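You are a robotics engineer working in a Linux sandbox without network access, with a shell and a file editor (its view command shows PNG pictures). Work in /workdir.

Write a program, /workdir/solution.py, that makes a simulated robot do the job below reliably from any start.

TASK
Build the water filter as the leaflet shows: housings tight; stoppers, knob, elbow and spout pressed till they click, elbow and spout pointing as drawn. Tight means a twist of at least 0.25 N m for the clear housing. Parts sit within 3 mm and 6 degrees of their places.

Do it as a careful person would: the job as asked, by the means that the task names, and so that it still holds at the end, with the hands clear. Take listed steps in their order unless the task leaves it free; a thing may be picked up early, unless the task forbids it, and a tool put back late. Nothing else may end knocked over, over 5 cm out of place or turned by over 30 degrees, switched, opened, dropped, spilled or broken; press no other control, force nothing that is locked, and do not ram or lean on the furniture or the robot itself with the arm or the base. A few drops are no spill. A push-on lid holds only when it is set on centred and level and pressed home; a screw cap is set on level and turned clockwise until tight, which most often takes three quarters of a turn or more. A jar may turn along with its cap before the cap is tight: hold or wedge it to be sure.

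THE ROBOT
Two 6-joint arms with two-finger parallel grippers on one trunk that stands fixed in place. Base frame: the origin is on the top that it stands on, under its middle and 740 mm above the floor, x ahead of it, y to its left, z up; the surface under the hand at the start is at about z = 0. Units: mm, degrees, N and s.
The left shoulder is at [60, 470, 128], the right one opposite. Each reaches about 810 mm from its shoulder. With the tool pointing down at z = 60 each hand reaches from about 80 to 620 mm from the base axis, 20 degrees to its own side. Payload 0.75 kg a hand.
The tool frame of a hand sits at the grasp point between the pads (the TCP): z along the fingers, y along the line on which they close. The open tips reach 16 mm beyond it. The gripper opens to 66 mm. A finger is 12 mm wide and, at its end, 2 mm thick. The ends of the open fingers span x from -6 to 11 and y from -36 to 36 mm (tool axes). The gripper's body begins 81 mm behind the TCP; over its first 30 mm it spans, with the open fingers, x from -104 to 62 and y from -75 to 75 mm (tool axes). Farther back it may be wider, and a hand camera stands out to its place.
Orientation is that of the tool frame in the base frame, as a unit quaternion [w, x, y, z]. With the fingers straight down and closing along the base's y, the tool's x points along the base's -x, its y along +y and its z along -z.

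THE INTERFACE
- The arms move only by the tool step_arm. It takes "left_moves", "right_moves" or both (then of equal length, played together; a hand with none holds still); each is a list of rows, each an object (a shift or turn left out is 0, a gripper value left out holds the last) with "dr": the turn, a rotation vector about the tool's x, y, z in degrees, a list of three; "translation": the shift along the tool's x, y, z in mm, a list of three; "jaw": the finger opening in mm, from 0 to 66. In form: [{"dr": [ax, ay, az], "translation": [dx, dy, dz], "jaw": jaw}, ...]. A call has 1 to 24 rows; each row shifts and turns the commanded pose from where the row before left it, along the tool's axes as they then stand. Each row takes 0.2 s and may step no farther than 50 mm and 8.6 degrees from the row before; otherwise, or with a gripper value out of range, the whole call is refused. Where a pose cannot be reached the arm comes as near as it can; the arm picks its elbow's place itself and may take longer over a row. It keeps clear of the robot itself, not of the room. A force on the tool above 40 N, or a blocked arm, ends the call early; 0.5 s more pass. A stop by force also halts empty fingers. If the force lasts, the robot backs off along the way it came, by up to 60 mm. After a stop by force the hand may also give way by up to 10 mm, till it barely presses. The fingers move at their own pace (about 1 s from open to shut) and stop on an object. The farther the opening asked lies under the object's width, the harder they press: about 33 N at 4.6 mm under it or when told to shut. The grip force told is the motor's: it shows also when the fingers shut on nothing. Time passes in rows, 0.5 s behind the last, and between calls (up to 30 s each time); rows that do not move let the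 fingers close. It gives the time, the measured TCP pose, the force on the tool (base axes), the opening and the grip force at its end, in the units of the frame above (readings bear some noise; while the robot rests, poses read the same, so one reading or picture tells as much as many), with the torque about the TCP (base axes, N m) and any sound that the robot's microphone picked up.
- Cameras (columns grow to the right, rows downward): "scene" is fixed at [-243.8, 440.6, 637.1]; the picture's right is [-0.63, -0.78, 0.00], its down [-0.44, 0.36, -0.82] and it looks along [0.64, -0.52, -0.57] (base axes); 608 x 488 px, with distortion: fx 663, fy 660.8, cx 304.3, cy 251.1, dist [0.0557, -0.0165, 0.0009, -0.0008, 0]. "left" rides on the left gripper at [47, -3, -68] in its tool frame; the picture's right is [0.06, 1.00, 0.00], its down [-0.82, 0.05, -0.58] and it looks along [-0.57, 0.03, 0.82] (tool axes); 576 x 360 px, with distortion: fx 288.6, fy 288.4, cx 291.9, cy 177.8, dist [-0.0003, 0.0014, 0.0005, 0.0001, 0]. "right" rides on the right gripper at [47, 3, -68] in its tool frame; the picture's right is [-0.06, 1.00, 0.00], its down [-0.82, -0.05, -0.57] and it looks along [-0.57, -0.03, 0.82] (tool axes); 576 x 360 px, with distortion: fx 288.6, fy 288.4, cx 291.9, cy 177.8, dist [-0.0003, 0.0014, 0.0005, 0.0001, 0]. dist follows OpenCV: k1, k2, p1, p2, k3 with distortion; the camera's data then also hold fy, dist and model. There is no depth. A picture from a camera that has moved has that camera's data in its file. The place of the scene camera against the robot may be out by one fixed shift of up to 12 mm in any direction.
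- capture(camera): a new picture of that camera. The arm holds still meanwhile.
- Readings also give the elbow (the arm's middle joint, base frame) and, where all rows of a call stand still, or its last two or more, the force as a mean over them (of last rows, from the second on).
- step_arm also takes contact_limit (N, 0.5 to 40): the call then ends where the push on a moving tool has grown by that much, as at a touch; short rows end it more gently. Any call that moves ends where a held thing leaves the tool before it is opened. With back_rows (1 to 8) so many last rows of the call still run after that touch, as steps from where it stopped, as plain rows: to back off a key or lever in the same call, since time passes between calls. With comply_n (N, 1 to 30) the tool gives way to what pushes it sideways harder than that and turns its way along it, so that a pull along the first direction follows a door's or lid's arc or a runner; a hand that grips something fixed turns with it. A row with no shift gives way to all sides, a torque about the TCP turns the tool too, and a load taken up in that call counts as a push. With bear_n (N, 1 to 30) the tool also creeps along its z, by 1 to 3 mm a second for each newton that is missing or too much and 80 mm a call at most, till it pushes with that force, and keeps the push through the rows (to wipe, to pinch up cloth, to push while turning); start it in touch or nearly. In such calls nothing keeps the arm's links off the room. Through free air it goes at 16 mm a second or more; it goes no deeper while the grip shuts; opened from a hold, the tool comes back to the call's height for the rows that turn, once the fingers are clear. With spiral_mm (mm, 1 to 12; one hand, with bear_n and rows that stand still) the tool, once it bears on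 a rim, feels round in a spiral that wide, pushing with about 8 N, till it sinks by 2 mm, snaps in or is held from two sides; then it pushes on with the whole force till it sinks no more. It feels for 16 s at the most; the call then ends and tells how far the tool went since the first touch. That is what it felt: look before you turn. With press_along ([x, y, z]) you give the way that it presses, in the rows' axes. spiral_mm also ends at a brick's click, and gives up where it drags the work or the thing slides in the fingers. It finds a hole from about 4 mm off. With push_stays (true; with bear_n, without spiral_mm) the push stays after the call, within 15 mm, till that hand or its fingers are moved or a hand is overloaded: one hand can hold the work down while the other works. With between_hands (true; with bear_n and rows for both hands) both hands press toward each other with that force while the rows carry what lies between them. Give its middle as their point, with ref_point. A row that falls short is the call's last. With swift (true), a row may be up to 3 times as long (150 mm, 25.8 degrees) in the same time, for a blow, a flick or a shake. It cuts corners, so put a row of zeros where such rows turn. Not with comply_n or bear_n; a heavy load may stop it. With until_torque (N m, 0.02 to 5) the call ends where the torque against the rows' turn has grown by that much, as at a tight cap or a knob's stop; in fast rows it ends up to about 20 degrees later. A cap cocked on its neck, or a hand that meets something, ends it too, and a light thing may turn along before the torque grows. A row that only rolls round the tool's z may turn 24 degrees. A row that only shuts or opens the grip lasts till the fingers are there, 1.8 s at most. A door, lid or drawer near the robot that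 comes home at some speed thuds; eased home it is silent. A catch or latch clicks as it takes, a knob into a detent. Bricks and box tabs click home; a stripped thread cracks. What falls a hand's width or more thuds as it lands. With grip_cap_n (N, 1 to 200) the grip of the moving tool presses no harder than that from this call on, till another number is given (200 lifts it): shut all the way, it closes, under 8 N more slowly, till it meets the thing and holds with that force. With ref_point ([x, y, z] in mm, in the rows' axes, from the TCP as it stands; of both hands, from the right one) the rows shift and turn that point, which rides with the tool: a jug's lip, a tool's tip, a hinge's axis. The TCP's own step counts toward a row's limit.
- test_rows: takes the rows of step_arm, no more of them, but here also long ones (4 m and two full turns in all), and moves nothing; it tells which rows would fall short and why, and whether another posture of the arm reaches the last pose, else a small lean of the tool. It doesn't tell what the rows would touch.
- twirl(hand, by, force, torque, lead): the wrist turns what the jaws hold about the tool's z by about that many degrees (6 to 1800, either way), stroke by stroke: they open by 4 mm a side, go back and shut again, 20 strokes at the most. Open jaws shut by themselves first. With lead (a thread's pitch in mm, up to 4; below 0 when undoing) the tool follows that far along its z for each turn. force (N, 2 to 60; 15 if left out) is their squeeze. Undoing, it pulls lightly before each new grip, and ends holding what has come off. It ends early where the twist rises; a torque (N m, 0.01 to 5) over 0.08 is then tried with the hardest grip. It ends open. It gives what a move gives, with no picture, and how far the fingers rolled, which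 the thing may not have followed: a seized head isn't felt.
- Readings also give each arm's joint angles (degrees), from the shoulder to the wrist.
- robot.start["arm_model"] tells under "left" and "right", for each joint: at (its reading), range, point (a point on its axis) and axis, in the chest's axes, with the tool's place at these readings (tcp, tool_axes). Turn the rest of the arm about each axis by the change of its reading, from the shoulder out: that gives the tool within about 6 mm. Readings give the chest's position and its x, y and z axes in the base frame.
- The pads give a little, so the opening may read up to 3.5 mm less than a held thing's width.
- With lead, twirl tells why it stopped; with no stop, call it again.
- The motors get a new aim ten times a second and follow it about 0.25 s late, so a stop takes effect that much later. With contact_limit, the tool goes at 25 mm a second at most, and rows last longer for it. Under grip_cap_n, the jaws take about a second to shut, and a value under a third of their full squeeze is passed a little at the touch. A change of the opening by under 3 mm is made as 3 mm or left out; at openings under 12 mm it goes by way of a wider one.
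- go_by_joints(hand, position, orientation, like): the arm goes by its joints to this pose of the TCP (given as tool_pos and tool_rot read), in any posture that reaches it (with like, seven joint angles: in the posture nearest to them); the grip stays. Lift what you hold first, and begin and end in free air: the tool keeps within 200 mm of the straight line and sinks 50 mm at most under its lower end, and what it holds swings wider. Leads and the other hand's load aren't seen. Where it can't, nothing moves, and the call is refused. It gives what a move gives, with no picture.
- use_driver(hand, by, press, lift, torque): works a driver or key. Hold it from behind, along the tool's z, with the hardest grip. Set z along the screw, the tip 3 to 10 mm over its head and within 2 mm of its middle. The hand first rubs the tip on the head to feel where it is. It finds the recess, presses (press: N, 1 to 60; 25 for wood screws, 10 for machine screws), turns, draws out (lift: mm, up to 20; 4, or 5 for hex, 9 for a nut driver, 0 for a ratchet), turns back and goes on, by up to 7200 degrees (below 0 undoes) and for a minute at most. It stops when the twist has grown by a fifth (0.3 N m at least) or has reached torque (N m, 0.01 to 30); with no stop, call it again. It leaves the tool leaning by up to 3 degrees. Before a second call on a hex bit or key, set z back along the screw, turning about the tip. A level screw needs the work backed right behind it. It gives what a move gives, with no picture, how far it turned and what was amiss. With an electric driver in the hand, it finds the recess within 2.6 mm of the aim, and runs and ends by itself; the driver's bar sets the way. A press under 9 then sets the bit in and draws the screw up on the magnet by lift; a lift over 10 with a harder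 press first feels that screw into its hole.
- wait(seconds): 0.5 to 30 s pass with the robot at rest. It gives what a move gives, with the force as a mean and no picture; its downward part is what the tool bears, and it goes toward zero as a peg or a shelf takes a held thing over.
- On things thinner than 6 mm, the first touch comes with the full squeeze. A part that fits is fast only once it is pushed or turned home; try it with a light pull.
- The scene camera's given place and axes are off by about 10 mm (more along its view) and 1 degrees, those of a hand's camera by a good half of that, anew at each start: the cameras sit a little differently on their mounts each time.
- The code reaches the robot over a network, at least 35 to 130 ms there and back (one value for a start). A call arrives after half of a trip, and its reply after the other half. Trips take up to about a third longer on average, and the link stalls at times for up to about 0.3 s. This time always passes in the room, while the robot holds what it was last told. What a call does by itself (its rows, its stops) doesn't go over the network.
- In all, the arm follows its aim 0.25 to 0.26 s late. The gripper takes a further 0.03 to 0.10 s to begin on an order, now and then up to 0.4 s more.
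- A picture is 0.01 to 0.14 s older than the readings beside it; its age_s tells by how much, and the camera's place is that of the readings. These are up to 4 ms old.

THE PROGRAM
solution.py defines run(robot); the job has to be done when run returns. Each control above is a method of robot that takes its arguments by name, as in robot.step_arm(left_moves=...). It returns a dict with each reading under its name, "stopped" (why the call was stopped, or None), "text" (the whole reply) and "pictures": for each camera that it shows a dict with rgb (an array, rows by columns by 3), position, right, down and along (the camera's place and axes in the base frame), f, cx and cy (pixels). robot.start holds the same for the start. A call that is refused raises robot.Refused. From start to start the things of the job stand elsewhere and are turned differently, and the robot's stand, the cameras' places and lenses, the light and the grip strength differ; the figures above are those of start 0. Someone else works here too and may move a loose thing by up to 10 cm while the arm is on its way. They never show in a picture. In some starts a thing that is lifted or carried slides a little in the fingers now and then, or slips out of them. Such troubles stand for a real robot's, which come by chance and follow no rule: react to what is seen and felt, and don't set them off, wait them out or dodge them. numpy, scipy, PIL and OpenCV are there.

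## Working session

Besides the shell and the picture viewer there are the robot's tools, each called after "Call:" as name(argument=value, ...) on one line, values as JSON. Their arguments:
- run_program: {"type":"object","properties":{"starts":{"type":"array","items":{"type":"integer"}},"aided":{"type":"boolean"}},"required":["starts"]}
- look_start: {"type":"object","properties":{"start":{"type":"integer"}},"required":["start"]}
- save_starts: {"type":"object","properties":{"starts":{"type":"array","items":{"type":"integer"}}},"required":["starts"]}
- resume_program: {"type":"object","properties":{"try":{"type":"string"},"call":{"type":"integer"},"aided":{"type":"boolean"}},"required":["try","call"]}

Start 0 reads:
time: 0.0
left_tool_pos: [277.6, 77.8, 269.3]
left_tool_rot: [-0.004, 0.002, 1.0, 0.007]
left_contact_force: [0.2, 0.2, -0.5]
left_moment: [-0.01, 0.02, 0.01]
left_gripper_width: 66.0
left_gripper_force: 0.1
left_joint angles: [61.0, 21.1, 0.0, 52.9, 0.0, 107.0, 60.7]
left_elbow: [139.0, 327.2, 386.0]
right_tool_pos: [390.9, -258.4, 224.6]
right_tool_rot: [-0.007, -0.004, 1.0, -0.003]
right_contact_force: [0.5, -0.5, 0.1]
right_moment: [0.01, 0.0, 0.01]
right_gripper_width: 66.0
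right_gripper_force: 0.1
right_joint angles: [32.5, 7.0, 0.0, 81.8, 0.2, 92.1, 32.1]
right_elbow: [141.0, -417.9, 418.0]
chest position: [0.0, -0.0, 128.1]
chest axes: [[1.0, 0.0004, 0.0], [-0.0004, 1.0, 0.0], [0.0, 0.0, 1.0]]
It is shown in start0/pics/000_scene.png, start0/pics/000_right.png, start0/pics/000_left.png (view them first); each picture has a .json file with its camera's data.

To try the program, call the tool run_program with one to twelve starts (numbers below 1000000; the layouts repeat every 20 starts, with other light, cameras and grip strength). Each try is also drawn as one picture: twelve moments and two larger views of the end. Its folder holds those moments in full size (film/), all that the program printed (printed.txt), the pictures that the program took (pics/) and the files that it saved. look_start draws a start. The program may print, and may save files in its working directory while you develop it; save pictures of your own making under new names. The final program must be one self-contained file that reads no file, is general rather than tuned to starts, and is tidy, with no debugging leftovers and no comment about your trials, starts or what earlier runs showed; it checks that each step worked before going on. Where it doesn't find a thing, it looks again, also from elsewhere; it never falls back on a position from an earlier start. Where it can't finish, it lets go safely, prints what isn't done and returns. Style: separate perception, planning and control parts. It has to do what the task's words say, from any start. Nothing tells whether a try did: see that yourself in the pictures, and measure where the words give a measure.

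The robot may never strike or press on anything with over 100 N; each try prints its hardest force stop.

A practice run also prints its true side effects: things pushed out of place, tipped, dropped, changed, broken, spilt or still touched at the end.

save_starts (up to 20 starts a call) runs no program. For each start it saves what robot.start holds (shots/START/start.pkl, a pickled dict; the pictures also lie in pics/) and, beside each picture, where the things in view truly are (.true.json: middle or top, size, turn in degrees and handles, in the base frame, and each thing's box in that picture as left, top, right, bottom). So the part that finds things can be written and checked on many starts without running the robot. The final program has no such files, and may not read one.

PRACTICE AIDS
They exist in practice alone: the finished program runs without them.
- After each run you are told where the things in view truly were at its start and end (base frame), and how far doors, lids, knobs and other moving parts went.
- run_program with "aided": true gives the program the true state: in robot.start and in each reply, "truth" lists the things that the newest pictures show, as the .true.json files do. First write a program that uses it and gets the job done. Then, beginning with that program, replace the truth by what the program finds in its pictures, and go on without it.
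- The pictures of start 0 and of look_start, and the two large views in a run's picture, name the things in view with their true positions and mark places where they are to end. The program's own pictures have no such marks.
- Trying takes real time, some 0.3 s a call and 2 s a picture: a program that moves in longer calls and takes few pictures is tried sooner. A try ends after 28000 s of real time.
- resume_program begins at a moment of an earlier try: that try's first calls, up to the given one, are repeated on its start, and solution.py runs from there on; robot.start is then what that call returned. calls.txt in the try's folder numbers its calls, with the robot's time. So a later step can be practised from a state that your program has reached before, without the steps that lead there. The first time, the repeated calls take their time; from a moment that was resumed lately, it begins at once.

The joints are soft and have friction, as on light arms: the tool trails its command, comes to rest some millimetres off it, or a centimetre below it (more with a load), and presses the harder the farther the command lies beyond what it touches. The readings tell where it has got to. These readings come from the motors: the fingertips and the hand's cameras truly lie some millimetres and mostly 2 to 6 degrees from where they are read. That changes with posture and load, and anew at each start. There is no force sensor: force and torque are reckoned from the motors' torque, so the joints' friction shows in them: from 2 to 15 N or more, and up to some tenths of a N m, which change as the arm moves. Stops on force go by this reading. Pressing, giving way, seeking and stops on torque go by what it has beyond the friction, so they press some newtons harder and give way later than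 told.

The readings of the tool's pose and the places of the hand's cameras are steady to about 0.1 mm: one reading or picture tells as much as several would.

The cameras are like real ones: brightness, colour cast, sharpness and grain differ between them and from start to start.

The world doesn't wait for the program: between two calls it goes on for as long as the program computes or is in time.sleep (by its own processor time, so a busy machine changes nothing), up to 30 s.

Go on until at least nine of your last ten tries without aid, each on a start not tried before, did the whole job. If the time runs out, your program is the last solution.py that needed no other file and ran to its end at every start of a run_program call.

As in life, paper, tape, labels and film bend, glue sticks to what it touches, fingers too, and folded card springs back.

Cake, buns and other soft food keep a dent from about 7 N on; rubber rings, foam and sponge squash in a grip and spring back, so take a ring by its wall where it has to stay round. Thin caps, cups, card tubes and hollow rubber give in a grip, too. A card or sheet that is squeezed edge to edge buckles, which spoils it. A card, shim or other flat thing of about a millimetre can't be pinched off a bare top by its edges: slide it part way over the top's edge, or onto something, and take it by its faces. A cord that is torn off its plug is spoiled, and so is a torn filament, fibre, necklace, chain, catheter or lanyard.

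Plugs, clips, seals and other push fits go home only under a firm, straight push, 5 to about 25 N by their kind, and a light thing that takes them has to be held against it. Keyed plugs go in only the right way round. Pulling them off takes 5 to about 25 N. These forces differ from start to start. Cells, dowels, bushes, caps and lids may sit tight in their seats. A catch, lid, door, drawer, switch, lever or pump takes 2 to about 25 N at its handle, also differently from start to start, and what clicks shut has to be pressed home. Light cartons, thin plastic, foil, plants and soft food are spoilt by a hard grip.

```bash
cd /workdir && ls -laR . | head -50 && cat start0/pics/*.json && nproc && free -g && python3 -c "import cv2, numpy, scipy; print(cv2.__version__, numpy.__version__, scipy.__version__)"; pip list 2>/dev/null
```

```text
.:
total 16
drwxr-xr-x  4 agent agent 4096 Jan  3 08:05 .
drwxr-xr-x 22 root  root  4096 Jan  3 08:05 ..
drwxr-xr-x  2 agent agent 4096 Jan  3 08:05 pics
drwxr-xr-x  3 agent agent 4096 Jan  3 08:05 start0

./pics:
total 8
drwxr-xr-x 2 agent agent 4096 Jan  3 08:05 .
drwxr-xr-x 4 agent agent 4096 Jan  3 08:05 ..

./start0:
total 12
drwxr-xr-x 3 agent agent 4096 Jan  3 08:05 .
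drwxr-xr-x 4 agent agent 4096 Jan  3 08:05 ..
drwxr-xr-x 2 agent agent 4096 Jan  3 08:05 pics

./start0/pics:
total 1044
drwxr-xr-x 2 agent agent   4096 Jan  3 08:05 .
drwxr-xr-x 3 agent agent   4096 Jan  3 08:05 ..
-rw-r--r-- 1 agent agent    270 Jan  1  1970 000_left.json
-rw-r--r-- 1 agent agent 305056 Jan  1  1970 000_left.png
-rw-r--r-- 1 agent agent    276 Jan  1  1970 000_right.json
-rw-r--r-- 1 agent agent 236597 Jan  1  1970 000_right.png
-rw-r--r-- 1 agent agent    275 Jan  1  1970 000_scene.json
-rw-r--r-- 1 agent agent 502596 Jan  1  1970 000_scene.png
{"position": [230.6, 74.1, 338.1], "right": [-0.0557, 0.9983, 0.016], "down": [0.822, 0.0367, 0.5683], "along": [0.5668, 0.0448, -0.8226], "f": 288.6, "cx": 291.9, "cy": 177.8, "fy": 288.4, "dist": [-0.0003, 0.0014, 0.0005, 0.0001, 0], "model": "radial", "age_s": 0.023}{"position": [345.4, -255.2, 293.8], "right": [0.0519, 0.9986, -0.0065], "down": [0.8256, -0.0394, 0.5627], "along": [0.5618, -0.0346, -0.8266], "f": 288.6, "cx": 291.9, "cy": 177.8, "fy": 288.4, "dist": [-0.0003, 0.0014, 0.0005, 0.0001, 0], "model": "radial", "age_s": 0.041}{"position": [-243.8, 440.6, 637.1], "right": [-0.6301, -0.7765, 0.0], "down": [-0.4389, 0.3561, -0.825], "along": [0.6406, -0.5198, -0.5652], "f": 663.0, "cx": 304.3, "cy": 251.1, "fy": 660.8, "dist": [0.0557, -0.0165, 0.0009, -0.0008, 0], "model": "radial", "age_s": 0.042}2
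               total        used        free      shared  buff/cache   available
Mem:               3           0           3           0           0           3
Swap:              0           0           0
4.12.0 2.3.5 1.16.1
```

View /workdir/start0/pics/000_scene.png

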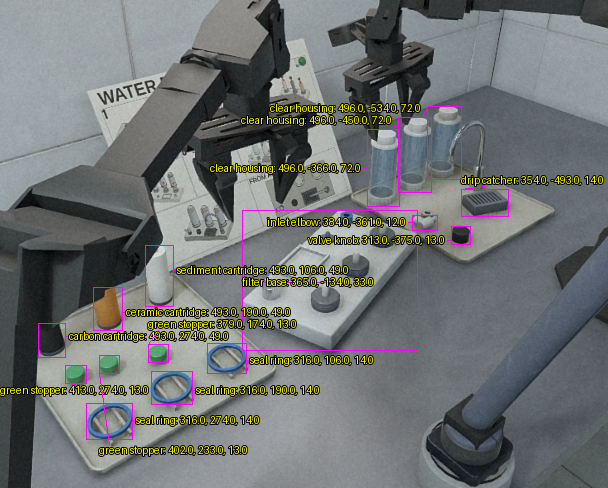

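View /workdir/start0/pics/000_right.png

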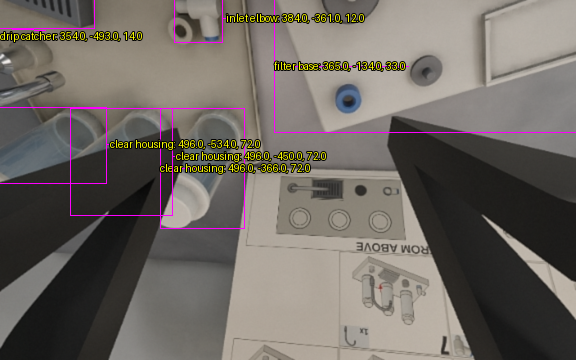

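View /workdir/start0/pics/000_left.png

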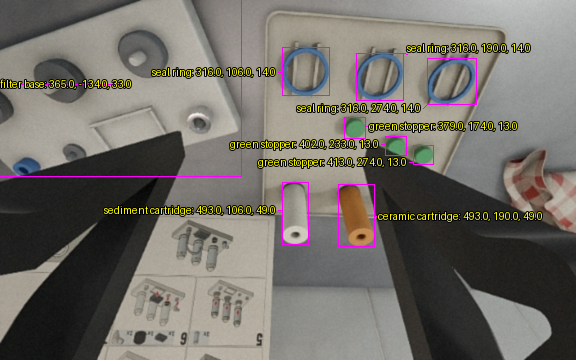

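Call:
save_starts(starts=[0,1,2,3,4,5,6,7,8,9,10,11,12,13,14,15,16,17,18,19])

```text
shots/0: start.pkl, pics/000_scene.true.json, pics/000_right.true.json, pics/000_left.true.json
shots/1: start.pkl, pics/000_scene.true.json, pics/000_right.true.json, pics/000_left.true.json
shots/2: start.pkl, pics/000_scene.true.json, pics/000_right.true.json, pics/000_left.true.json
shots/3: start.pkl, pics/000_scene.true.json, pics/000_right.true.json, pics/000_left.true.json
shots/4: start.pkl, pics/000_scene.true.json, pics/000_right.true.json, pics/000_left.true.json
shots/5: start.pkl, pics/000_scene.true.json, pics/000_right.true.json, pics/000_left.true.json
shots/6: start.pkl, pics/000_scene.true.json, pics/000_right.true.json, pics/000_left.true.json
shots/7: start.pkl, pics/000_scene.true.json, pics/000_right.true.json, pics/000_left.true.json
shots/8: start.pkl, pics/000_scene.true.json, pics/000_right.true.json, pics/000_left.true.json
shots/9: start.pkl, pics/000_scene.true.json, pics/000_right.true.json, pics/000_left.true.json
shots/10: start.pkl, pics/000_scene.true.json, pics/000_right.true.json, pics/000_left.true.json
shots/11: start.pkl, pics/000_scene.true.json, pics/000_right.true.json, pics/000_left.true.json
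shots/12: start.pkl, pics/000_scene.true.json, pics/000_right.true.json, pics/000_left.true.json
shots/13: start.pkl, pics/000_scene.true.json, pics/000_right.true.json, pics/000_left.true.json
shots/14: start.pkl, pics/000_scene.true.json, pics/000_right.true.json, pics/000_left.true.json
shots/15: start.pkl, pics/000_scene.true.json, pics/000_right.true.json, pics/000_left.true.json
shots/16: start.pkl, pics/000_scene.true.json, pics/000_right.true.json, pics/000_left.true.json
shots/17: start.pkl, pics/000_scene.true.json, pics/000_right.true.json, pics/000_left.true.json
shots/18: start.pkl, pics/000_scene.true.json, pics/000_right.true.json, pics/000_left.true.json
shots/19: start.pkl, pics/000_scene.true.json, pics/000_right.true.json, pics/000_left.true.json
```

Call:
look_start(start=1)

```text
time: 0.0
left_tool_pos: [279.5, 72.8, 268.9]
left_tool_rot: [-0.004, 0.002, 1.0, 0.008]
left_contact_force: [-0.4, -0.2, 0.2]
left_moment: [0.01, 0.06, 0.04]
left_gripper_width: 66.0
left_gripper_force: 0.0
left_joint angles: [61.1, 22.6, 0.0, 50.7, 0.0, 107.8, 60.8]
left_elbow: [142.0, 320.8, 381.9]
right_tool_pos: [292.8, -197.3, 303.7]
right_tool_rot: [-0.005, -0.003, 1.0, -0.005]
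right_contact_force: [0.6, 0.1, -0.6]
right_moment: [0.01, -0.06, 0.0]
right_gripper_width: 66.0
right_gripper_force: 0.0
right_joint angles: [49.5, 2.4, 0.0, 72.5, 0.1, 106.0, 49.2]
right_elbow: [107.0, -415.0, 425.1]
chest position: [0.1, 0.1, 127.8]
chest axes: [[1.0, 0.0004, 0.0], [-0.0004, 1.0, 0.0], [0.0, 0.0, 1.0]]
pictures: runs/002_start1/pics/000_scene.png, runs/002_start1/pics/000_right.png, runs/002_start1/pics/000_left.png
```

View /workdir/runs/002_start1/pics/000_scene.png

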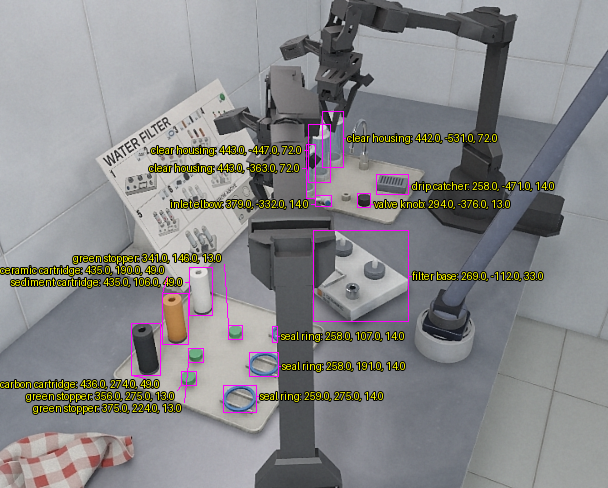

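```bash
cd /workdir && mkdir -p dev view && cat > dev/mont.py <<'E'
import cv2, numpy as np, sys
def montage(imgs, cols, scale=1.0, labels=None):
    ims=[cv2.imread(i) if isinstance(i,str) else i for i in imgs]
    ims=[cv2.resize(i,None,fx=scale,fy=scale,interpolation=cv2.INTER_CUBIC if scale>1 else cv2.INTER_AREA) for i in ims]
    h=max(i.shape[0] for i in ims); w=max(i.shape[1] for i in ims)
    rows=(len(ims)+cols-1)//cols
    out=np.zeros((rows*h,cols*w,3),np.uint8)
    for k,i in enumerate(ims):
        if i.ndim==2: i=cv2.cvtColor(i,cv2.COLOR_GRAY2BGR)
        i=i.copy()
        if labels: cv2.putText(i,str(labels[k]),(4,14),0,0.5,(0,255,255),1)
        out[k//cols*h:k//cols*h+i.shape[0],k%cols*w:k%cols*w+i.shape[1]]=i
    return out
if __name__=='__main__':
    out,cols,scale=sys.argv[1],int(sys.argv[2]),float(sys.argv[3])
    fs=sys.argv[4:]
    cv2.imwrite(out,montage(fs,cols,scale,[f.split('/')[-1][:-4] if 'shots' not in f else f.split('/')[1] for f in fs]))
E
python3 dev/mont.py view/a.jpg 4 0.8 $(for i in 0 1 2 3 4 5 6 7 8 9 10 11; do echo shots/$i/pics/000_scene.png; done)
python3 - <<'E'
import json,pickle
for s in range(20):
    T={}
    for c in ['scene','left','right']:
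        for t in json.load(open(f'shots/{s}/pics/000_{c}.true.json'))['things']:
            T[(t['name'],tuple(t['centre']))]=t
    d=pickle.load(open(f'shots/{s}/start.pkl','rb'))
    print(s,'cam',d['pictures']['scene']['position'],d['pictures']['scene']['f'],d['pictures']['left']['f'],d['pictures']['left']['rgb'].shape, d['arm_model']['left']['point'][1])
    print('   ','; '.join(f"{k[0].split()[0][:4]} {k[1][0]:.0f},{k[1][1]:.0f}"+(f" y{t['yaw']:.0f}" if k[0].split()[0] in('filter','drip','inlet') else '') for k,t in sorted(T.items())))
    for k,t in T.items():
        if k[0] not in ('filter base','seal ring','sediment cartridge','carbon cartridge','ceramic cartridge','drip catcher','green stopper','clear housing','inlet elbow','valve knob'): print('      ',t)
E
```

```text
0 cam [-243.8  440.6  637.1] 663.0 288.6 (360, 576, 3) [60.0, 470.0, 0.0]
    carb 493,274; cera 493,190; clea 496,-534; clea 496,-450; clea 496,-366; drip 354,-493 y-111; filt 365,-134 y110; gree 379,174; gree 402,233; gree 413,274; inle 384,-361 y178; seal 316,106; seal 316,190; seal 316,274; sedi 493,106; valv 313,-375
1 cam [-139.6  879.   835.9] 663.0 288.6 (360, 576, 3) [60.0, 470.0, 0.0]
    carb 436,274; cera 435,190; clea 442,-531; clea 443,-447; clea 443,-363; drip 258,-471 y-170; filt 269,-112 y153; gree 341,146; gree 356,275; gree 375,224; inle 379,-332 y-55; seal 258,107; seal 258,191; seal 259,275; sedi 435,106; valv 294,-376
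2 cam [-439.6  951.6 1265.1] 663.0 288.6 (360, 576, 3) [60.0, 470.0, 0.0]
    carb 480,340; cera 484,256; clea 496,-484; clea 496,-400; clea 496,-316; drip 309,-410 y-17; filt 378,-105 y3; gree 320,98; gree 400,336; gree 428,227; inle 423,-283 y-17; seal 303,331; seal 307,247; seal 311,163; sedi 488,172; valv 313,-325
3 cam [ 133.1 -738.1  728.6] 625.2 288.6 (360, 576, 3) [60.0, 470.0, 0.0]
    carb 486,390; cera 486,306; clea 493,-261; clea 494,-429; clea 494,-345; drip 323,-356 y152; filt 353,-4 y169; gree 384,335; gree 406,390; gree 415,151; inle 415,-293 y-52; seal 308,223; seal 309,307; seal 309,391; sedi 485,222; valv 352,-278
4 cam [-270.  -746.1 1149.1] 663.0 288.6 (360, 576, 3) [60.0, 470.0, 0.0]
    carb 443,274; cera 443,190; clea 446,-534; clea 446,-450; clea 446,-366; drip 287,-487 y-26; filt 279,-127 y-116; gree 322,82; gree 363,274; gree 387,205; inle 369,-401 y-49; seal 266,106; seal 266,190; seal 266,274; sedi 443,106; valv 294,-397
5 cam [ -83.3   78.9 1377.4] 663.0 288.6 (360, 576, 3) [60.0, 470.0, 0.0]
    carb 493,324; cera 493,240; clea 496,-484; clea 496,-400; clea 496,-316; drip 313,-455 y139; filt 309,-67 y5; gree 390,198; gree 393,91; gree 413,324; inle 393,-322 y-90; seal 316,156; seal 316,240; seal 316,324; sedi 493,156; valv 347,-333
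6 cam [-298.7 -647.  1136.6] 663.0 288.6 (360, 576, 3) [60.0, 470.0, 0.0]
    carb 443,374; cera 443,290; clea 446,-434; clea 446,-350; clea 446,-266; drip 285,-413 y144; filt 282,-28 y7; gree 363,290; gree 363,374; gree 384,225; inle 327,-292 y-113; seal 266,206; seal 266,290; seal 266,374; sedi 443,206; valv 298,-249
7 cam [  43.5   10.3 1073.1] 562.3 288.6 (360, 576, 3) [60.0, 470.0, 0.0]
    carb 440,324; cera 438,240; clea 446,-484; clea 446,-400; clea 446,-316; drip 273,-395 y72; filt 285,-87 y-147; gree 327,122; gree 341,259; gree 360,326; inle 350,-310 y99; seal 259,160; seal 261,244; seal 263,328; sedi 436,156; valv 263,-325
8 cam [ 91.7 786.2 361.9] 657.6 288.6 (360, 576, 3) [60.0, 470.0, 0.0]
    carb 493,324; cera 493,240; clea 496,-484; clea 496,-400; clea 496,-316; drip 321,-421 y69; filt 320,-92 y96; gree 413,324; gree 414,119; gree 429,273; inle 419,-305 y77; seal 316,156; seal 316,240; seal 316,324; sedi 493,156; valv 374,-305
9 cam [-235.7 -703.1 1157.6] 663.0 288.6 (360, 576, 3) [60.0, 470.0, 0.0]
    carb 493,274; cera 493,190; clea 483,-360; clea 485,-444; clea 488,-528; drip 306,-509 y-130; filt 326,-167 y-157; gree 353,42; gree 388,72; gree 413,274; inle 317,-423 y150; seal 316,106; seal 316,190; seal 316,274; sedi 493,106; valv 412,-365
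10 cam [ 51.5 840.4 411.5] 659.5 288.6 (360, 576, 3) [60.0, 470.0, 0.0]
    carb 478,401; cera 481,317; clea 496,-434; clea 496,-350; clea 496,-266; drip 329,-247 y-2; filt 345,-45 y150; gree 373,269; gree 398,399; gree 416,266; inle 434,-281 y6; seal 301,395; seal 304,311; seal 307,228; sedi 484,233; valv 368,-386
11 cam [-102.5  -62.4 1025.4] 561.9 288.6 (360, 576, 3) [60.0, 470.0, 0.0]
    carb 443,374; cera 443,290; clea 446,-434; clea 446,-350; clea 446,-266; drip 263,-390 y-90; filt 293,7 y26; gree 331,231; gree 334,327; gree 363,374; inle 353,-245 y6; seal 266,206; seal 266,290; seal 266,374; sedi 443,206; valv 298,-312
12 cam [-392.1  534.1 1071. ] 663.0 288.6 (360, 576, 3) [60.0, 470.0, 0.0]
    carb 437,317; cera 439,233; clea 446,-484; clea 446,-400; clea 446,-316; drip 294,-450 y178; filt 294,-50 y171; gree 321,131; gree 357,315; gree 388,112; inle 366,-329 y77; seal 260,313; seal 262,229; seal 264,145; sedi 441,149; valv 255,-384
13 cam [-214.  -698.  1158.3] 663.0 288.6 (360, 576, 3) [60.0, 470.0, 0.0]
    carb 475,329; cera 480,245; clea 496,-484; clea 496,-400; clea 496,-316; drip 313,-440 y-90; filt 355,-145 y173; gree 395,125; gree 396,325; gree 421,208; inle 353,-369 y39; seal 299,319; seal 303,235; seal 308,152; sedi 485,161; valv 416,-315
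14 cam [104.6 489.7 768.8] 459.3 288.6 (360, 576, 3) [60.0, 470.0, 0.0]
    carb 493,224; cera 493,140; clea 496,-584; clea 496,-500; clea 496,-416; drip 330,-562 y127; filt 344,-196 y90; gree 379,95; gree 413,224; gree 446,101; inle 301,-400 y70; seal 316,56; seal 316,140; seal 316,224; sedi 493,56; valv 336,-456
15 cam [  10.  -538.1  930. ] 551.4 288.6 (360, 576, 3) [60.0, 470.0, 0.0]
    carb 443,324; cera 443,240; clea 433,-310; clea 437,-393; clea 442,-477; drip 257,-443 y-87; filt 288,-87 y-176; gree 349,119; gree 361,190; gree 363,324; inle 301,-314 y126; seal 266,156; seal 266,240; seal 266,324; sedi 443,156; valv 372,-288
16 cam [ 131.9 -838.2  667.3] 567.8 288.6 (360, 576, 3) [60.0, 470.0, 0.0]
    carb 476,326; cera 480,242; clea 496,-484; clea 496,-400; clea 496,-316; drip 313,-440 y-90; filt 322,-82 y156; gree 396,322; gree 411,197; gree 431,259; inle 380,-318 y-179; seal 299,317; seal 304,233; seal 308,149; sedi 485,158; valv 305,-304
17 cam [  41.2 -541.7  911.6] 572.0 288.6 (360, 576, 3) [60.0, 470.0, 0.0]
    carb 439,364; cera 436,280; clea 446,-434; clea 446,-350; clea 446,-266; drip 292,-350 y111; filt 272,-12 y0; gree 326,219; gree 359,367; gree 383,221; inle 386,-246 y-120; seal 256,203; seal 259,287; seal 262,371; sedi 433,196; spou 360,-394
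       {'name': 'spout', 'centre': [360.0, -394.0, 80.0], 'size': [104.0, 20.0, 154.0], 'yaw': -90.0, 'tilt': 4, 'foot_top_z': [0.0, 160.0]}
18 cam [  64.4 -385.9 1054.5] 524.0 288.6 (360, 576, 3) [60.0, 470.0, 0.0]
    carb 431,313; cera 432,229; clea 446,-534; clea 446,-450; clea 446,-366; drip 263,-490 y-90; filt 368,-138 y-78; gree 342,83; gree 351,312; gree 376,217; inle 315,-507 y-64; seal 254,310; seal 255,226; seal 256,142; sedi 433,145; valv 296,-379
19 cam [-325.8 -783.1 1096.4] 663.0 288.6 (360, 576, 3) [60.0, 470.0, 0.0]
    carb 443,274; cera 443,190; clea 446,-534; clea 446,-450; clea 446,-366; drip 257,-451 y71; filt 297,-82 y-165; gree 320,203; gree 361,82; gree 363,274; inle 398,-341 y-93; seal 266,106; seal 266,190; seal 266,274; sedi 443,106; valv 297,-339
```

View /workdir/view/a.jpg

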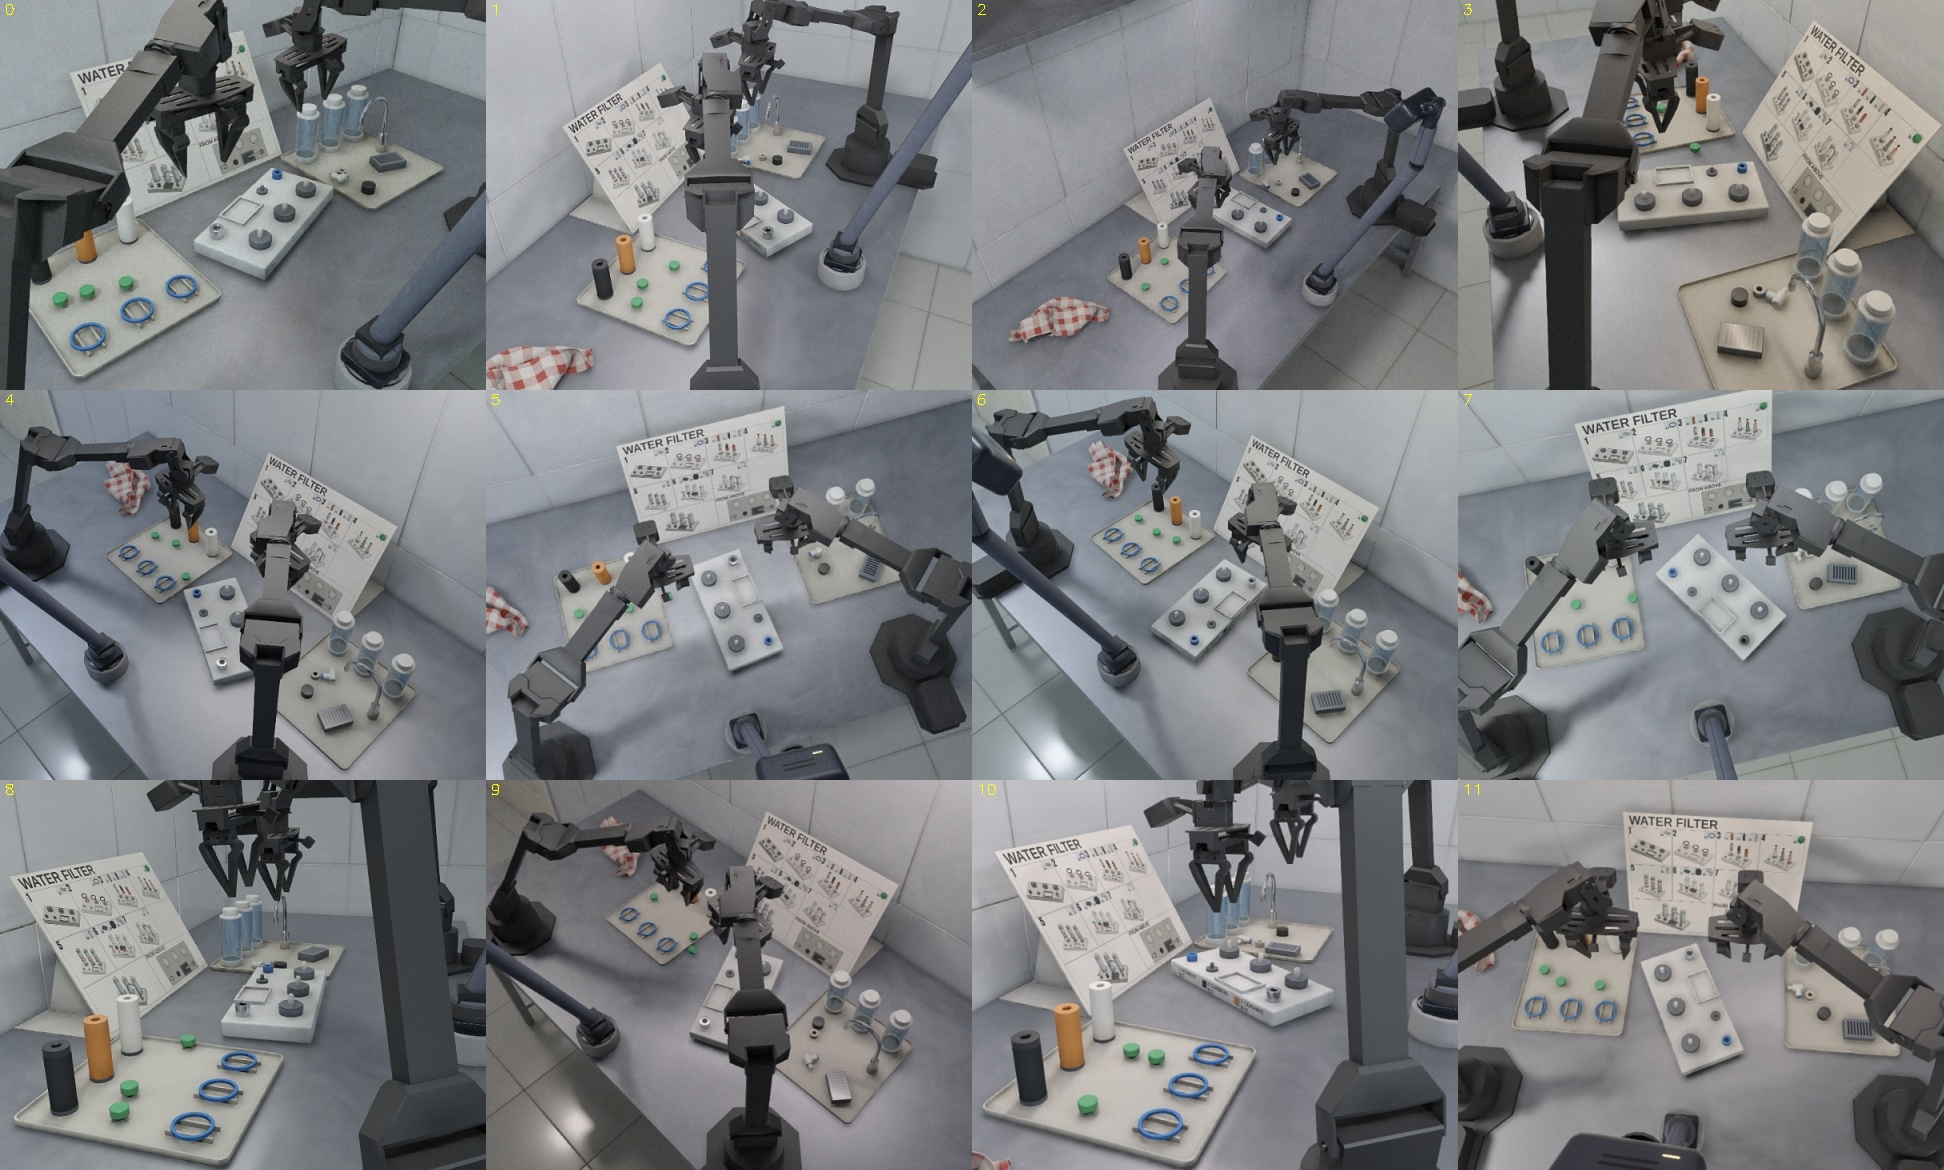

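```bash
cd /workdir && python3 dev/mont.py view/a.jpg 4 0.8 $(for i in 12 13 14 15 16 17 18 19; do echo shots/$i/pics/000_scene.png; done)
python3 - <<'E'
import json,pickle
for s in range(20):
    T={}
    for c in ['scene','left','right']:
        for t in json.load(open(f'shots/{s}/pics/000_{c}.true.json'))['things']:
            T[(t['name'],tuple(t['centre']))]=t
    print(s,'; '.join(f"{k[0].split()[0][:4]} z{k[1][2]:.0f} t{t['tilt']:.0f} {t['foot_top_z']}" for k,t in sorted(T.items()) if t['tilt']>0 or k[0].startswith('drip') or (k[0].startswith('green') and k[1][2]!=13)))
E
```

```text
0 drip z14 t0 [4.0, 24.0]; inle z12 t90 [2.0, 23.0]
1 drip z14 t0 [4.0, 24.0]; inle z14 t90 [3.0, 25.0]
2 drip z14 t0 [4.0, 24.0]; gree z12 t90 [-2.0, 26.0]; inle z14 t96 [1.0, 26.0]
3 drip z14 t0 [4.0, 24.0]; gree z9 t0 [0.0, 18.0]; inle z12 t90 [2.0, 23.0]
4 drip z14 t0 [4.0, 24.0]; inle z12 t90 [2.0, 23.0]
5 drip z14 t0 [4.0, 24.0]; gree z12 t90 [-5.0, 28.0]
6 drip z14 t0 [4.0, 24.0]; inle z12 t90 [2.0, 23.0]
7 drip z14 t0 [4.0, 24.0]; inle z12 t90 [2.0, 23.0]
8 drip z14 t0 [4.0, 24.0]; inle z12 t90 [2.0, 23.0]
9 drip z14 t0 [4.0, 24.0]; gree z9 t45 [-9.0, 27.0]; inle z12 t90 [2.0, 23.0]
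10 drip z14 t0 [4.0, 24.0]; inle z12 t90 [2.0, 23.0]
11 drip z14 t0 [4.0, 24.0]; inle z12 t90 [2.0, 23.0]
12 drip z14 t0 [4.0, 24.0]; inle z12 t90 [2.0, 23.0]
13 drip z14 t0 [4.0, 24.0]; inle z12 t90 [2.0, 23.0]
14 drip z14 t0 [4.0, 24.0]; inle z12 t90 [2.0, 23.0]
15 drip z14 t0 [4.0, 24.0]; inle z12 t90 [2.0, 23.0]
16 drip z14 t0 [4.0, 24.0]; inle z12 t90 [2.0, 23.0]
17 drip z14 t0 [4.0, 24.0]; inle z12 t90 [2.0, 23.0]; spou z80 t4 [0.0, 160.0]
18 drip z14 t0 [4.0, 24.0]; gree z9 t45 [-7.0, 25.0]; inle z12 t90 [2.0, 23.0]
19 drip z14 t0 [4.0, 24.0]; inle z12 t90 [2.0, 23.0]
```

View /workdir/view/a.jpg

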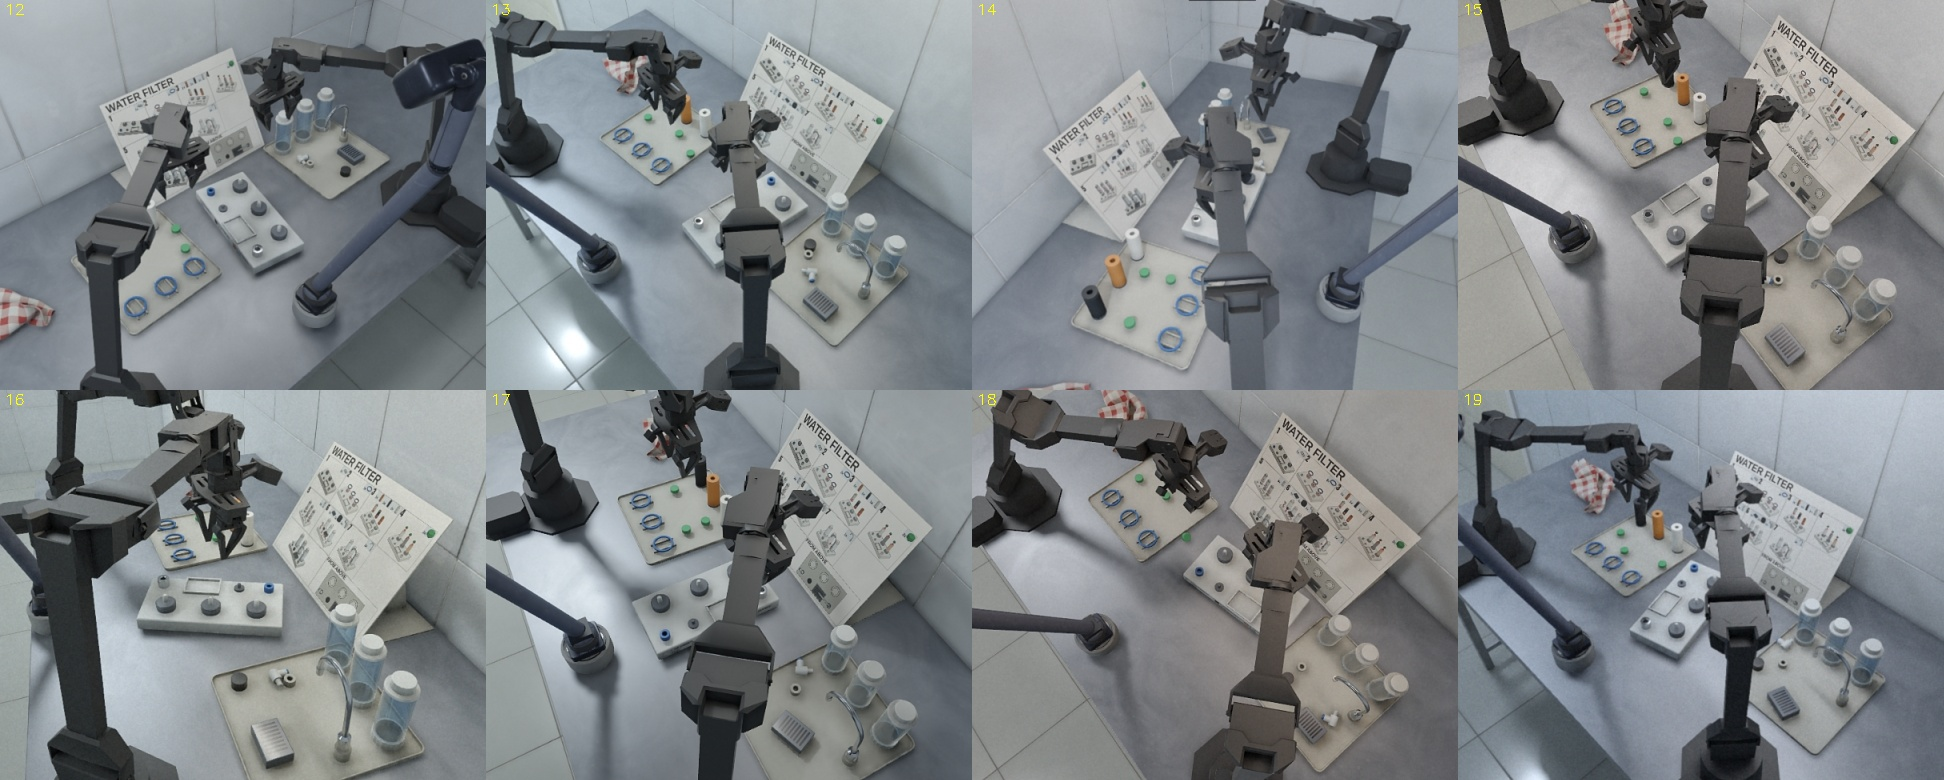

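```bash
cd /workdir && cat > dev/lib0.py <<'E'
import numpy as np, cv2, pickle, time
from scipy.spatial.transform import Rotation as Rot
np.set_printoptions(precision=2, suppress=True, linewidth=200)
DOWN = np.diag([-1.0, 1.0, -1.0])
def rx(a): return Rot.from_euler('x', a, degrees=True).as_matrix()
def ry(a): return Rot.from_euler('y', a, degrees=True).as_matrix()
def rz(a): return Rot.from_euler('z', a, degrees=True).as_matrix()
def q2m(q): return Rot.from_quat([q[1], q[2], q[3], q[0]]).as_matrix()
def rv(R): return Rot.from_matrix(R).as_rotvec(degrees=True)
def vr(v): return Rot.from_rotvec(v, degrees=True).as_matrix()
LOG=[]
class Arm:
    def __init__(s, robot, side):
        s.robot, s.side = robot, side
        s.read(robot.start)
        s.cp, s.cR = s.p.copy(), s.R.copy()
    def read(s, r):
        s.last = r
        s.p = np.array(r[s.side+'_tool_pos'], float); s.R = q2m(r[s.side+'_tool_rot'])
        s.f = np.array(r[s.side+'_contact_force']); s.w = r[s.side+'_gripper_width']
        s.q = np.array(r[s.side+'_joint angles'])
    def rows(s, p0, R0, p, R, jaw=None, step=40, astep=8):
        n = max(1, int(np.ceil(max(np.linalg.norm(p-p0)/step, np.linalg.norm(rv(R0.T@R))/astep))))
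        d = rv(R0.T@R)/n; out=[]; Rk=R0
        for k in range(n):
            row = {'dr': [float(x) for x in d], 'translation': [float(x) for x in Rk.T@(p-p0)/n]}
            if jaw is not None: row['jaw']=float(jaw)
            out.append(row); Rk = Rk@vr(d)
        return out
    def send(s, rows, **kw):
        for i in range(0,len(rows),24):
            r = s.robot.step_arm(**{s.side+'_moves': rows[i:i+24]}, **kw)
            s.read(r)
            if r['stopped']: print('STOPPED', r['stopped']); break
        return r
    def go(s, p, R, jaw=None, step=40, astep=8, **kw):
        p=np.array(p,float)
        r = s.send(s.rows(s.cp, s.cR, p, R, jaw, step, astep), **kw)
        s.cp, s.cR = p, R
        print(s.side,'t',r['time'],'go',p,'err',s.p-p, rv(s.R@R.T),'f',s.f,'q',s.q)
        return r
    def cap(s, tag=''):
        r = s.robot.capture(camera=s.side); s.read(r) if s.side+'_tool_pos' in r else None
        LOG.append((tag,r)); return r
def dump():
    pickle.dump(LOG, open('log.pkl','wb'))
E
cat dev/lib0.py > solution.py; cat >> solution.py <<'E'
def run(robot):
    L, Rr = Arm(robot,'left'), Arm(robot,'right')
    print(dir(robot))
    r=Rr.go([330,-400,300],DOWN)
    print(r['text']); print(r.keys(), r['pictures'].keys())
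    r=L.go([300,0,300],DOWN)
    r=L.go([300,0,300],DOWN)
    r=L.go([300,0,300],DOWN)
    r=L.cap(); print(r['text']); print(r.keys())
    Rv = ry(-35)@DOWN
    for p in ([450,-100,300],[570,0,260],[570,-110,260],[570,-200,260],[520,0,160],[520,-110,160],[520,-200,160]):
        L.go(p,Rv); L.cap()
    r=robot.capture(camera='scene'); LOG.append(('s',r))
    dump()
E
```

```text
(no output)
```

Call:
run_program(starts=[0], aided=true)

```text
start 0: the program ran to its end; ended at 13 s after 20 calls; force stops 0; side effects: none; picture: runs/003_start0/film.png
truly, at the start (base frame, mm): filter base middle [365.0, -134.0, 33.0], turned 110.0 degrees; seal ring middle [316.0, 274.0, 14.0], turned -90.0 degrees; sediment cartridge middle [493.0, 106.0, 49.0], turned -90.0 degrees; seal ring middle [316.0, 190.0, 14.0], turned -90.0 degrees; carbon cartridge middle [493.0, 274.0, 49.0], turned -90.0 degrees; seal ring middle [316.0, 106.0, 14.0], turned -90.0 degrees; ceramic cartridge middle [493.0, 190.0, 49.0], turned -90.0 degrees; drip catcher middle [354.0, -493.0, 14.0], turned -111.0 degrees; green stopper middle [413.0, 274.0, 13.0], turned -90.0 degrees; clear housing middle [496.0, -366.0, 72.0], turned -90.0 degrees; green stopper middle [379.0, 174.0, 13.0], turned -43.0 degrees; clear housing middle [496.0, -450.0, 72.0], turned -90.0 degrees; green stopper middle [402.0, 233.0, 13.0], turned 163.0 degrees; clear housing middle [496.0, -534.0, 72.0], turned -90.0 degrees; inlet elbow middle [384.0, -361.0, 12.0], turned 178.0 degrees; valve knob middle [313.0, -375.0, 13.0], turned -90.0 degrees
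truly, at the end (base frame, mm): filter base middle [365.0, -134.0, 33.0], turned 110.0 degrees; seal ring middle [316.0, 274.0, 14.0], turned -90.0 degrees; sediment cartridge middle [493.0, 106.0, 49.0], turned -90.0 degrees; seal ring middle [316.0, 190.0, 14.0], turned -90.0 degrees; carbon cartridge middle [493.0, 274.0, 49.0], turned -90.0 degrees; seal ring middle [316.0, 106.0, 14.0], turned -90.0 degrees; ceramic cartridge middle [493.0, 190.0, 49.0], turned -90.0 degrees; drip catcher middle [354.0, -493.0, 14.0], turned -111.0 degrees; green stopper middle [413.0, 274.0, 13.0], turned -90.0 degrees; clear housing middle [496.0, -366.0, 72.0], turned -90.0 degrees; green stopper middle [379.0, 174.0, 13.0], turned -43.0 degrees; clear housing middle [496.0, -450.0, 72.0], turned -90.0 degrees; green stopper middle [402.0, 233.0, 13.0], turned 163.0 degrees; clear housing middle [496.0, -534.0, 72.0], turned -90.0 degrees; inlet elbow middle [384.0, -361.0, 12.0], turned 178.0 degrees; valve knob middle [313.0, -375.0, 13.0], turned -90.0 degrees
: [61.0, 21.1, 0.0, 52.9, 0.0, 107.0, 60.7]
left_elbow: [139.0, 327.2, 386.0]
right_tool_pos: [332.0, -399.8, 298.7]
right_tool_rot: [0.0, 0.001, 1.0, 0.002]
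right_contact_force: [8.8, 2.6, 3.9]
right_moment: [-0.07, -0.23, -0.04]
right_gripper_width: 66.0
right_gripper_force: 0.1
right_joint angles: [14.4, -13.4, 0.0, 90.9, 0.2, 102.5, 14.4]
right_elbow: [48.9, -472.9, 434.1]
right joints allow a turn about the tool's z of: [160.0, -190.0]
chest position: [0.0, -0.0, 128.1]
chest axes: [[1.0, 0.0, 0.0], [0.0, 1.0, 0.0], [0.0, 0.0, 1.0]]
dict_keys(['stopped', 'text', 'time', 'left_tool_pos', 'left_tool_rot', 'left_contact_force', 'left_moment', 'left_gripper_width', 'left_gripper_force', 'left_joint angles', 'left_elbow', 'right_tool_pos', 'right_tool_rot', 'right_contact_force', 'right_moment', 'right_gripper_width', 'right_gripper_force', 'right_joint angles', 'right_elbow', "right joints allow a turn about the tool's z of", 'chest position', 'chest axes', 'truth', 'pictures']) dict_keys([])
left t 2.6 go [300.   0. 300.] err [-11.1  39.8 -14.1] [ 0.34  0.11 -0.46] f [-2.7  6.8 -2.6] q [ 62.   40.3   0.   15.7   0.  124.3  61.5]
left t 3.3 go [300.   0. 300.] err [-11.   39.8 -13.6] [ 0.23  0.11 -0.34] f [-3.6  5.7 -2.4] q [ 62.   40.7   0.   14.9   0.  124.7  61.5]
left t 4.1 go [300.   0. 300.] err [-11.   39.8 -13.6] [ 0.23  0.11 -0.34] f [-3.7  6.5 -2.5] q [ 62.   40.7   0.   14.9   0.  124.7  61.5]
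taken
dict_keys(['stopped', 'text', 'taken', 'truth', 'pictures'])
left t 4.9 go [ 450. -100.  300.] err [-159.4  139.5  -13.5] [ 0.26 34.66 -0.04] f [-1.2  1.5  1.1] q [ 62.   40.6   0.   15.1  -0.5 124.3  61.5]
left t 6.6 go [570.   0. 260.] err [-201.1  138.5  -81.7] [ 0.74 35.23  0.36] f [ 11.  -11.9   3.4] q [47.2 19.5  0.  73.1 -0.4 88.3 47.3]
left t 7.8 go [ 570. -110.  260.] err [-204.5  138.2  -75.2] [ 0.25 34.66 -0.41] f [-11.2  14.9  -7. ] q [ 55.5  42.5   0.   32.9  -0.3 104.6  54.9]
left t 8.8 go [ 570. -200.  260.] err [-203.   215.3  -74.8] [ 0.1  34.66 -0.33] f [-5.7  9.  -2.1] q [ 56.1  51.2   0.   16.2  -0.3 112.4  55.7]
left t 10.8 go [520.   0. 160.] err [-249.6  213.8  -32.5] [ 0.33 34.77  0.1 ] f [ 5.5 -7.   1.9] q [ 50.8  -1.8   0.  111.8  -0.3  70.2  50.9]
left t 12.0 go [ 520. -110.  160.] err [-252.   218.   -30.1] [ 0.07 34.54 -0.22] f [-4.8  8.  -2.3] q [60.3 13.2  0.  91.6 -0.4 74.9 60.1]
left t 13.2 go [ 520. -200.  160.] err [-252.3  217.7  -31.3] [ 0.33 34.54 -0.26] f [-4.6 12.3 -3. ] q [65.5 29.4  0.  66.6 -0.5 83.9 65.2]
```

```bash
cd /workdir && cat > dev/kin0.py <<'E'
SH={'left':np.array([60,470,128.]),'right':np.array([60,-470,128.])}
SG={'left':-1,'right':1}
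def fk(side,q):
    s=SG[side]
    R=rz(s*q[0])@ry(q[1]); p=SH[side]+R@[60,0,300]
    R=R@ry(q[3]); p=p+R@[0,0,300]
    R=R@rz(s*q[4])@ry(q[5]); p=p+R@[0,0,199.8]
    return p,R@rz(s*q[6])
def ik(side,p,R,q7=0):
    s=SG[side]; w=np.array(p)-199.8*R[:,2]-SH[side]
    az=np.degrees(np.arctan2(w[1],w[0])); r=np.hypot(w[0],w[1]); d=np.hypot(r,w[2]); a=np.hypot(60,300); b=300
    if d>a+b: return None
    off=np.degrees(np.arctan2(60,300))
    q2=np.degrees(np.arctan2(r,w[2])-np.arccos((a*a+d*d-b*b)/(2*a*d)))-off
    q4=180-np.degrees(np.arccos((a*a+b*b-d*d)/(2*a*b)))+off
    M=(rz(az)@ry(q2+q4)).T@R
    e=Rot.from_matrix(M).as_euler('ZYZ',degrees=True)
    return np.array([s*az,q2,0,q4,s*e[0],e[1],s*e[2]])
E
cat dev/lib0.py dev/kin0.py > /tmp/t.py; cat >> /tmp/t.py <<'E'
for s in range(0,20,4):
    d=pickle.load(open(f'shots/{s}/start.pkl','rb'))
    for side in ('left','right'):
        p,R=fk(side,d['arm_model'][side]['at'])
        print(p-d[side+'_tool_pos'], rv(R@q2m(d[side+'_tool_rot']).T), ik(side,p,R)-d['arm_model'][side]['at'], d[side+'_tool_pos'], d['chest position'])
Rv = ry(-25)@DOWN
for p in ([450,-100,300],[570,0,260],[570,-110,260],[570,-200,260],[520,0,160],[520,-110,160],[520,-200,160]):
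    print(p, ik('right',p,rz(20)@Rv), ik('left',p,rz(-20)@Rv))
E
python3 /tmp/t.py; cat runs/003_start0/calls.txt | head -8; ls runs/003_start0 runs/003_start0/pics; python3 dev/mont.py view/a.jpg 2 1.5 shots/11/pics/000_scene.png shots/10/pics/000_scene.png
```

```text
[ 0.05 -0.49 -0.22] [ 0.05  0.05 -0.09] [-0.    0.   -0.01 -0.   -0.    0.    0.  ] [277.6, 77.8, 269.3] [0.0, -0.0, 128.1]
[0.24 0.1  0.02] [-0.02  0.08 -0.01] [-0. -0.  0.  0. -0.  0. -0.] [390.9, -258.4, 224.6] [0.0, -0.0, 128.1]
[ 0.29 -0.27 -0.28] [-0.01  0.08 -0.01] [-0.   -0.   -0.01 -0.    0.    0.    0.  ] [339.2, 94.2, 223.5] [-0.0, -0.1, 127.9]
[0.24 0.35 0.06] [-0.07  0.12 -0.02] [ 0.  0.  0. -0. -0. -0.  0.] [355.8, -217.1, 224.5] [-0.0, -0.1, 127.9]
[ 0.24 -0.38 -0.21] [-0.05  0.05 -0.04] [ 0.   -0.   -0.01  0.   -0.    0.    0.  ] [331.7, 119.5, 268.5] [0.0, -0.0, 128.1]
[-0.03  0.31 -0.26] [-0.05  0.04 -0.03] [ 0.  0.  0. -0. -0.  0.  0.] [326.4, -131.6, 223.6] [0.0, -0.0, 128.1]
[ 0.11 -0.43 -0.2 ] [ 0.07  0.05 -0.08] [-0.    0.   -0.01 -0.   -0.    0.    0.  ] [330.3, 121.9, 223.7] [-0.2, 0.2, 127.8]
[ 0.11 -0.01 -0.16] [-0.    0.02  0.03] [ 0. -0.  0.  0. -0.  0.  0.] [362.9, -204.4, 224.5] [-0.2, 0.2, 127.8]
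[ 0.16 -0.48 -0.26] [ 0.04  0.09 -0.02] [ 0.   -0.   -0.01  0.   -0.    0.    0.  ] [338.9, 96.2, 223.3] [-0.0, -0.1, 128.1]
[ 0.18  0.43 -0.12] [-0.01  0.05  0.01] [ 0.  0.  0.  0.  0.  0. -0.] [314.5, -159.6, 224.1] [-0.0, -0.1, 128.1]
[450, -100, 300] [ 47.68  24.93   0.    44.32 -11.33  88.35  25.75] None
[570, 0, 260] None None
[570, -110, 260] None None
[570, -200, 260] [29.24 31.16  0.   41.9  -3.93 82.24  8.92] None
[520, 0, 160] None None
[520, -110, 160] [41.02 30.72  0.   61.98 -9.7  64.1  23.47] None
[520, -200, 160] [32.35 19.11  0.   80.63 -6.27 55.93 14.74] None
1 1.6 s step_arm
2 2.6 s step_arm
3 3.3 s step_arm
4 4.1 s step_arm
5 4.1 s capture
6 4.9 s step_arm
7 4.9 s capture
8 6.6 s step_arm
runs/003_start0:
calls.txt
film
film.png
log.pkl
pics
printed.txt
solution.py

runs/003_start0/pics:
000_left.json
000_left.png
000_right.json
000_right.png
000_scene.json
000_scene.png
005_left.json
005_left.png
007_left.json
007_left.png
010_left.json
010_left.png
012_left.json
012_left.png
014_left.json
014_left.png
016_left.json
016_left.png
019_left.json
019_left.png
021_left.json
021_left.png
022_scene.json
022_scene.png
```

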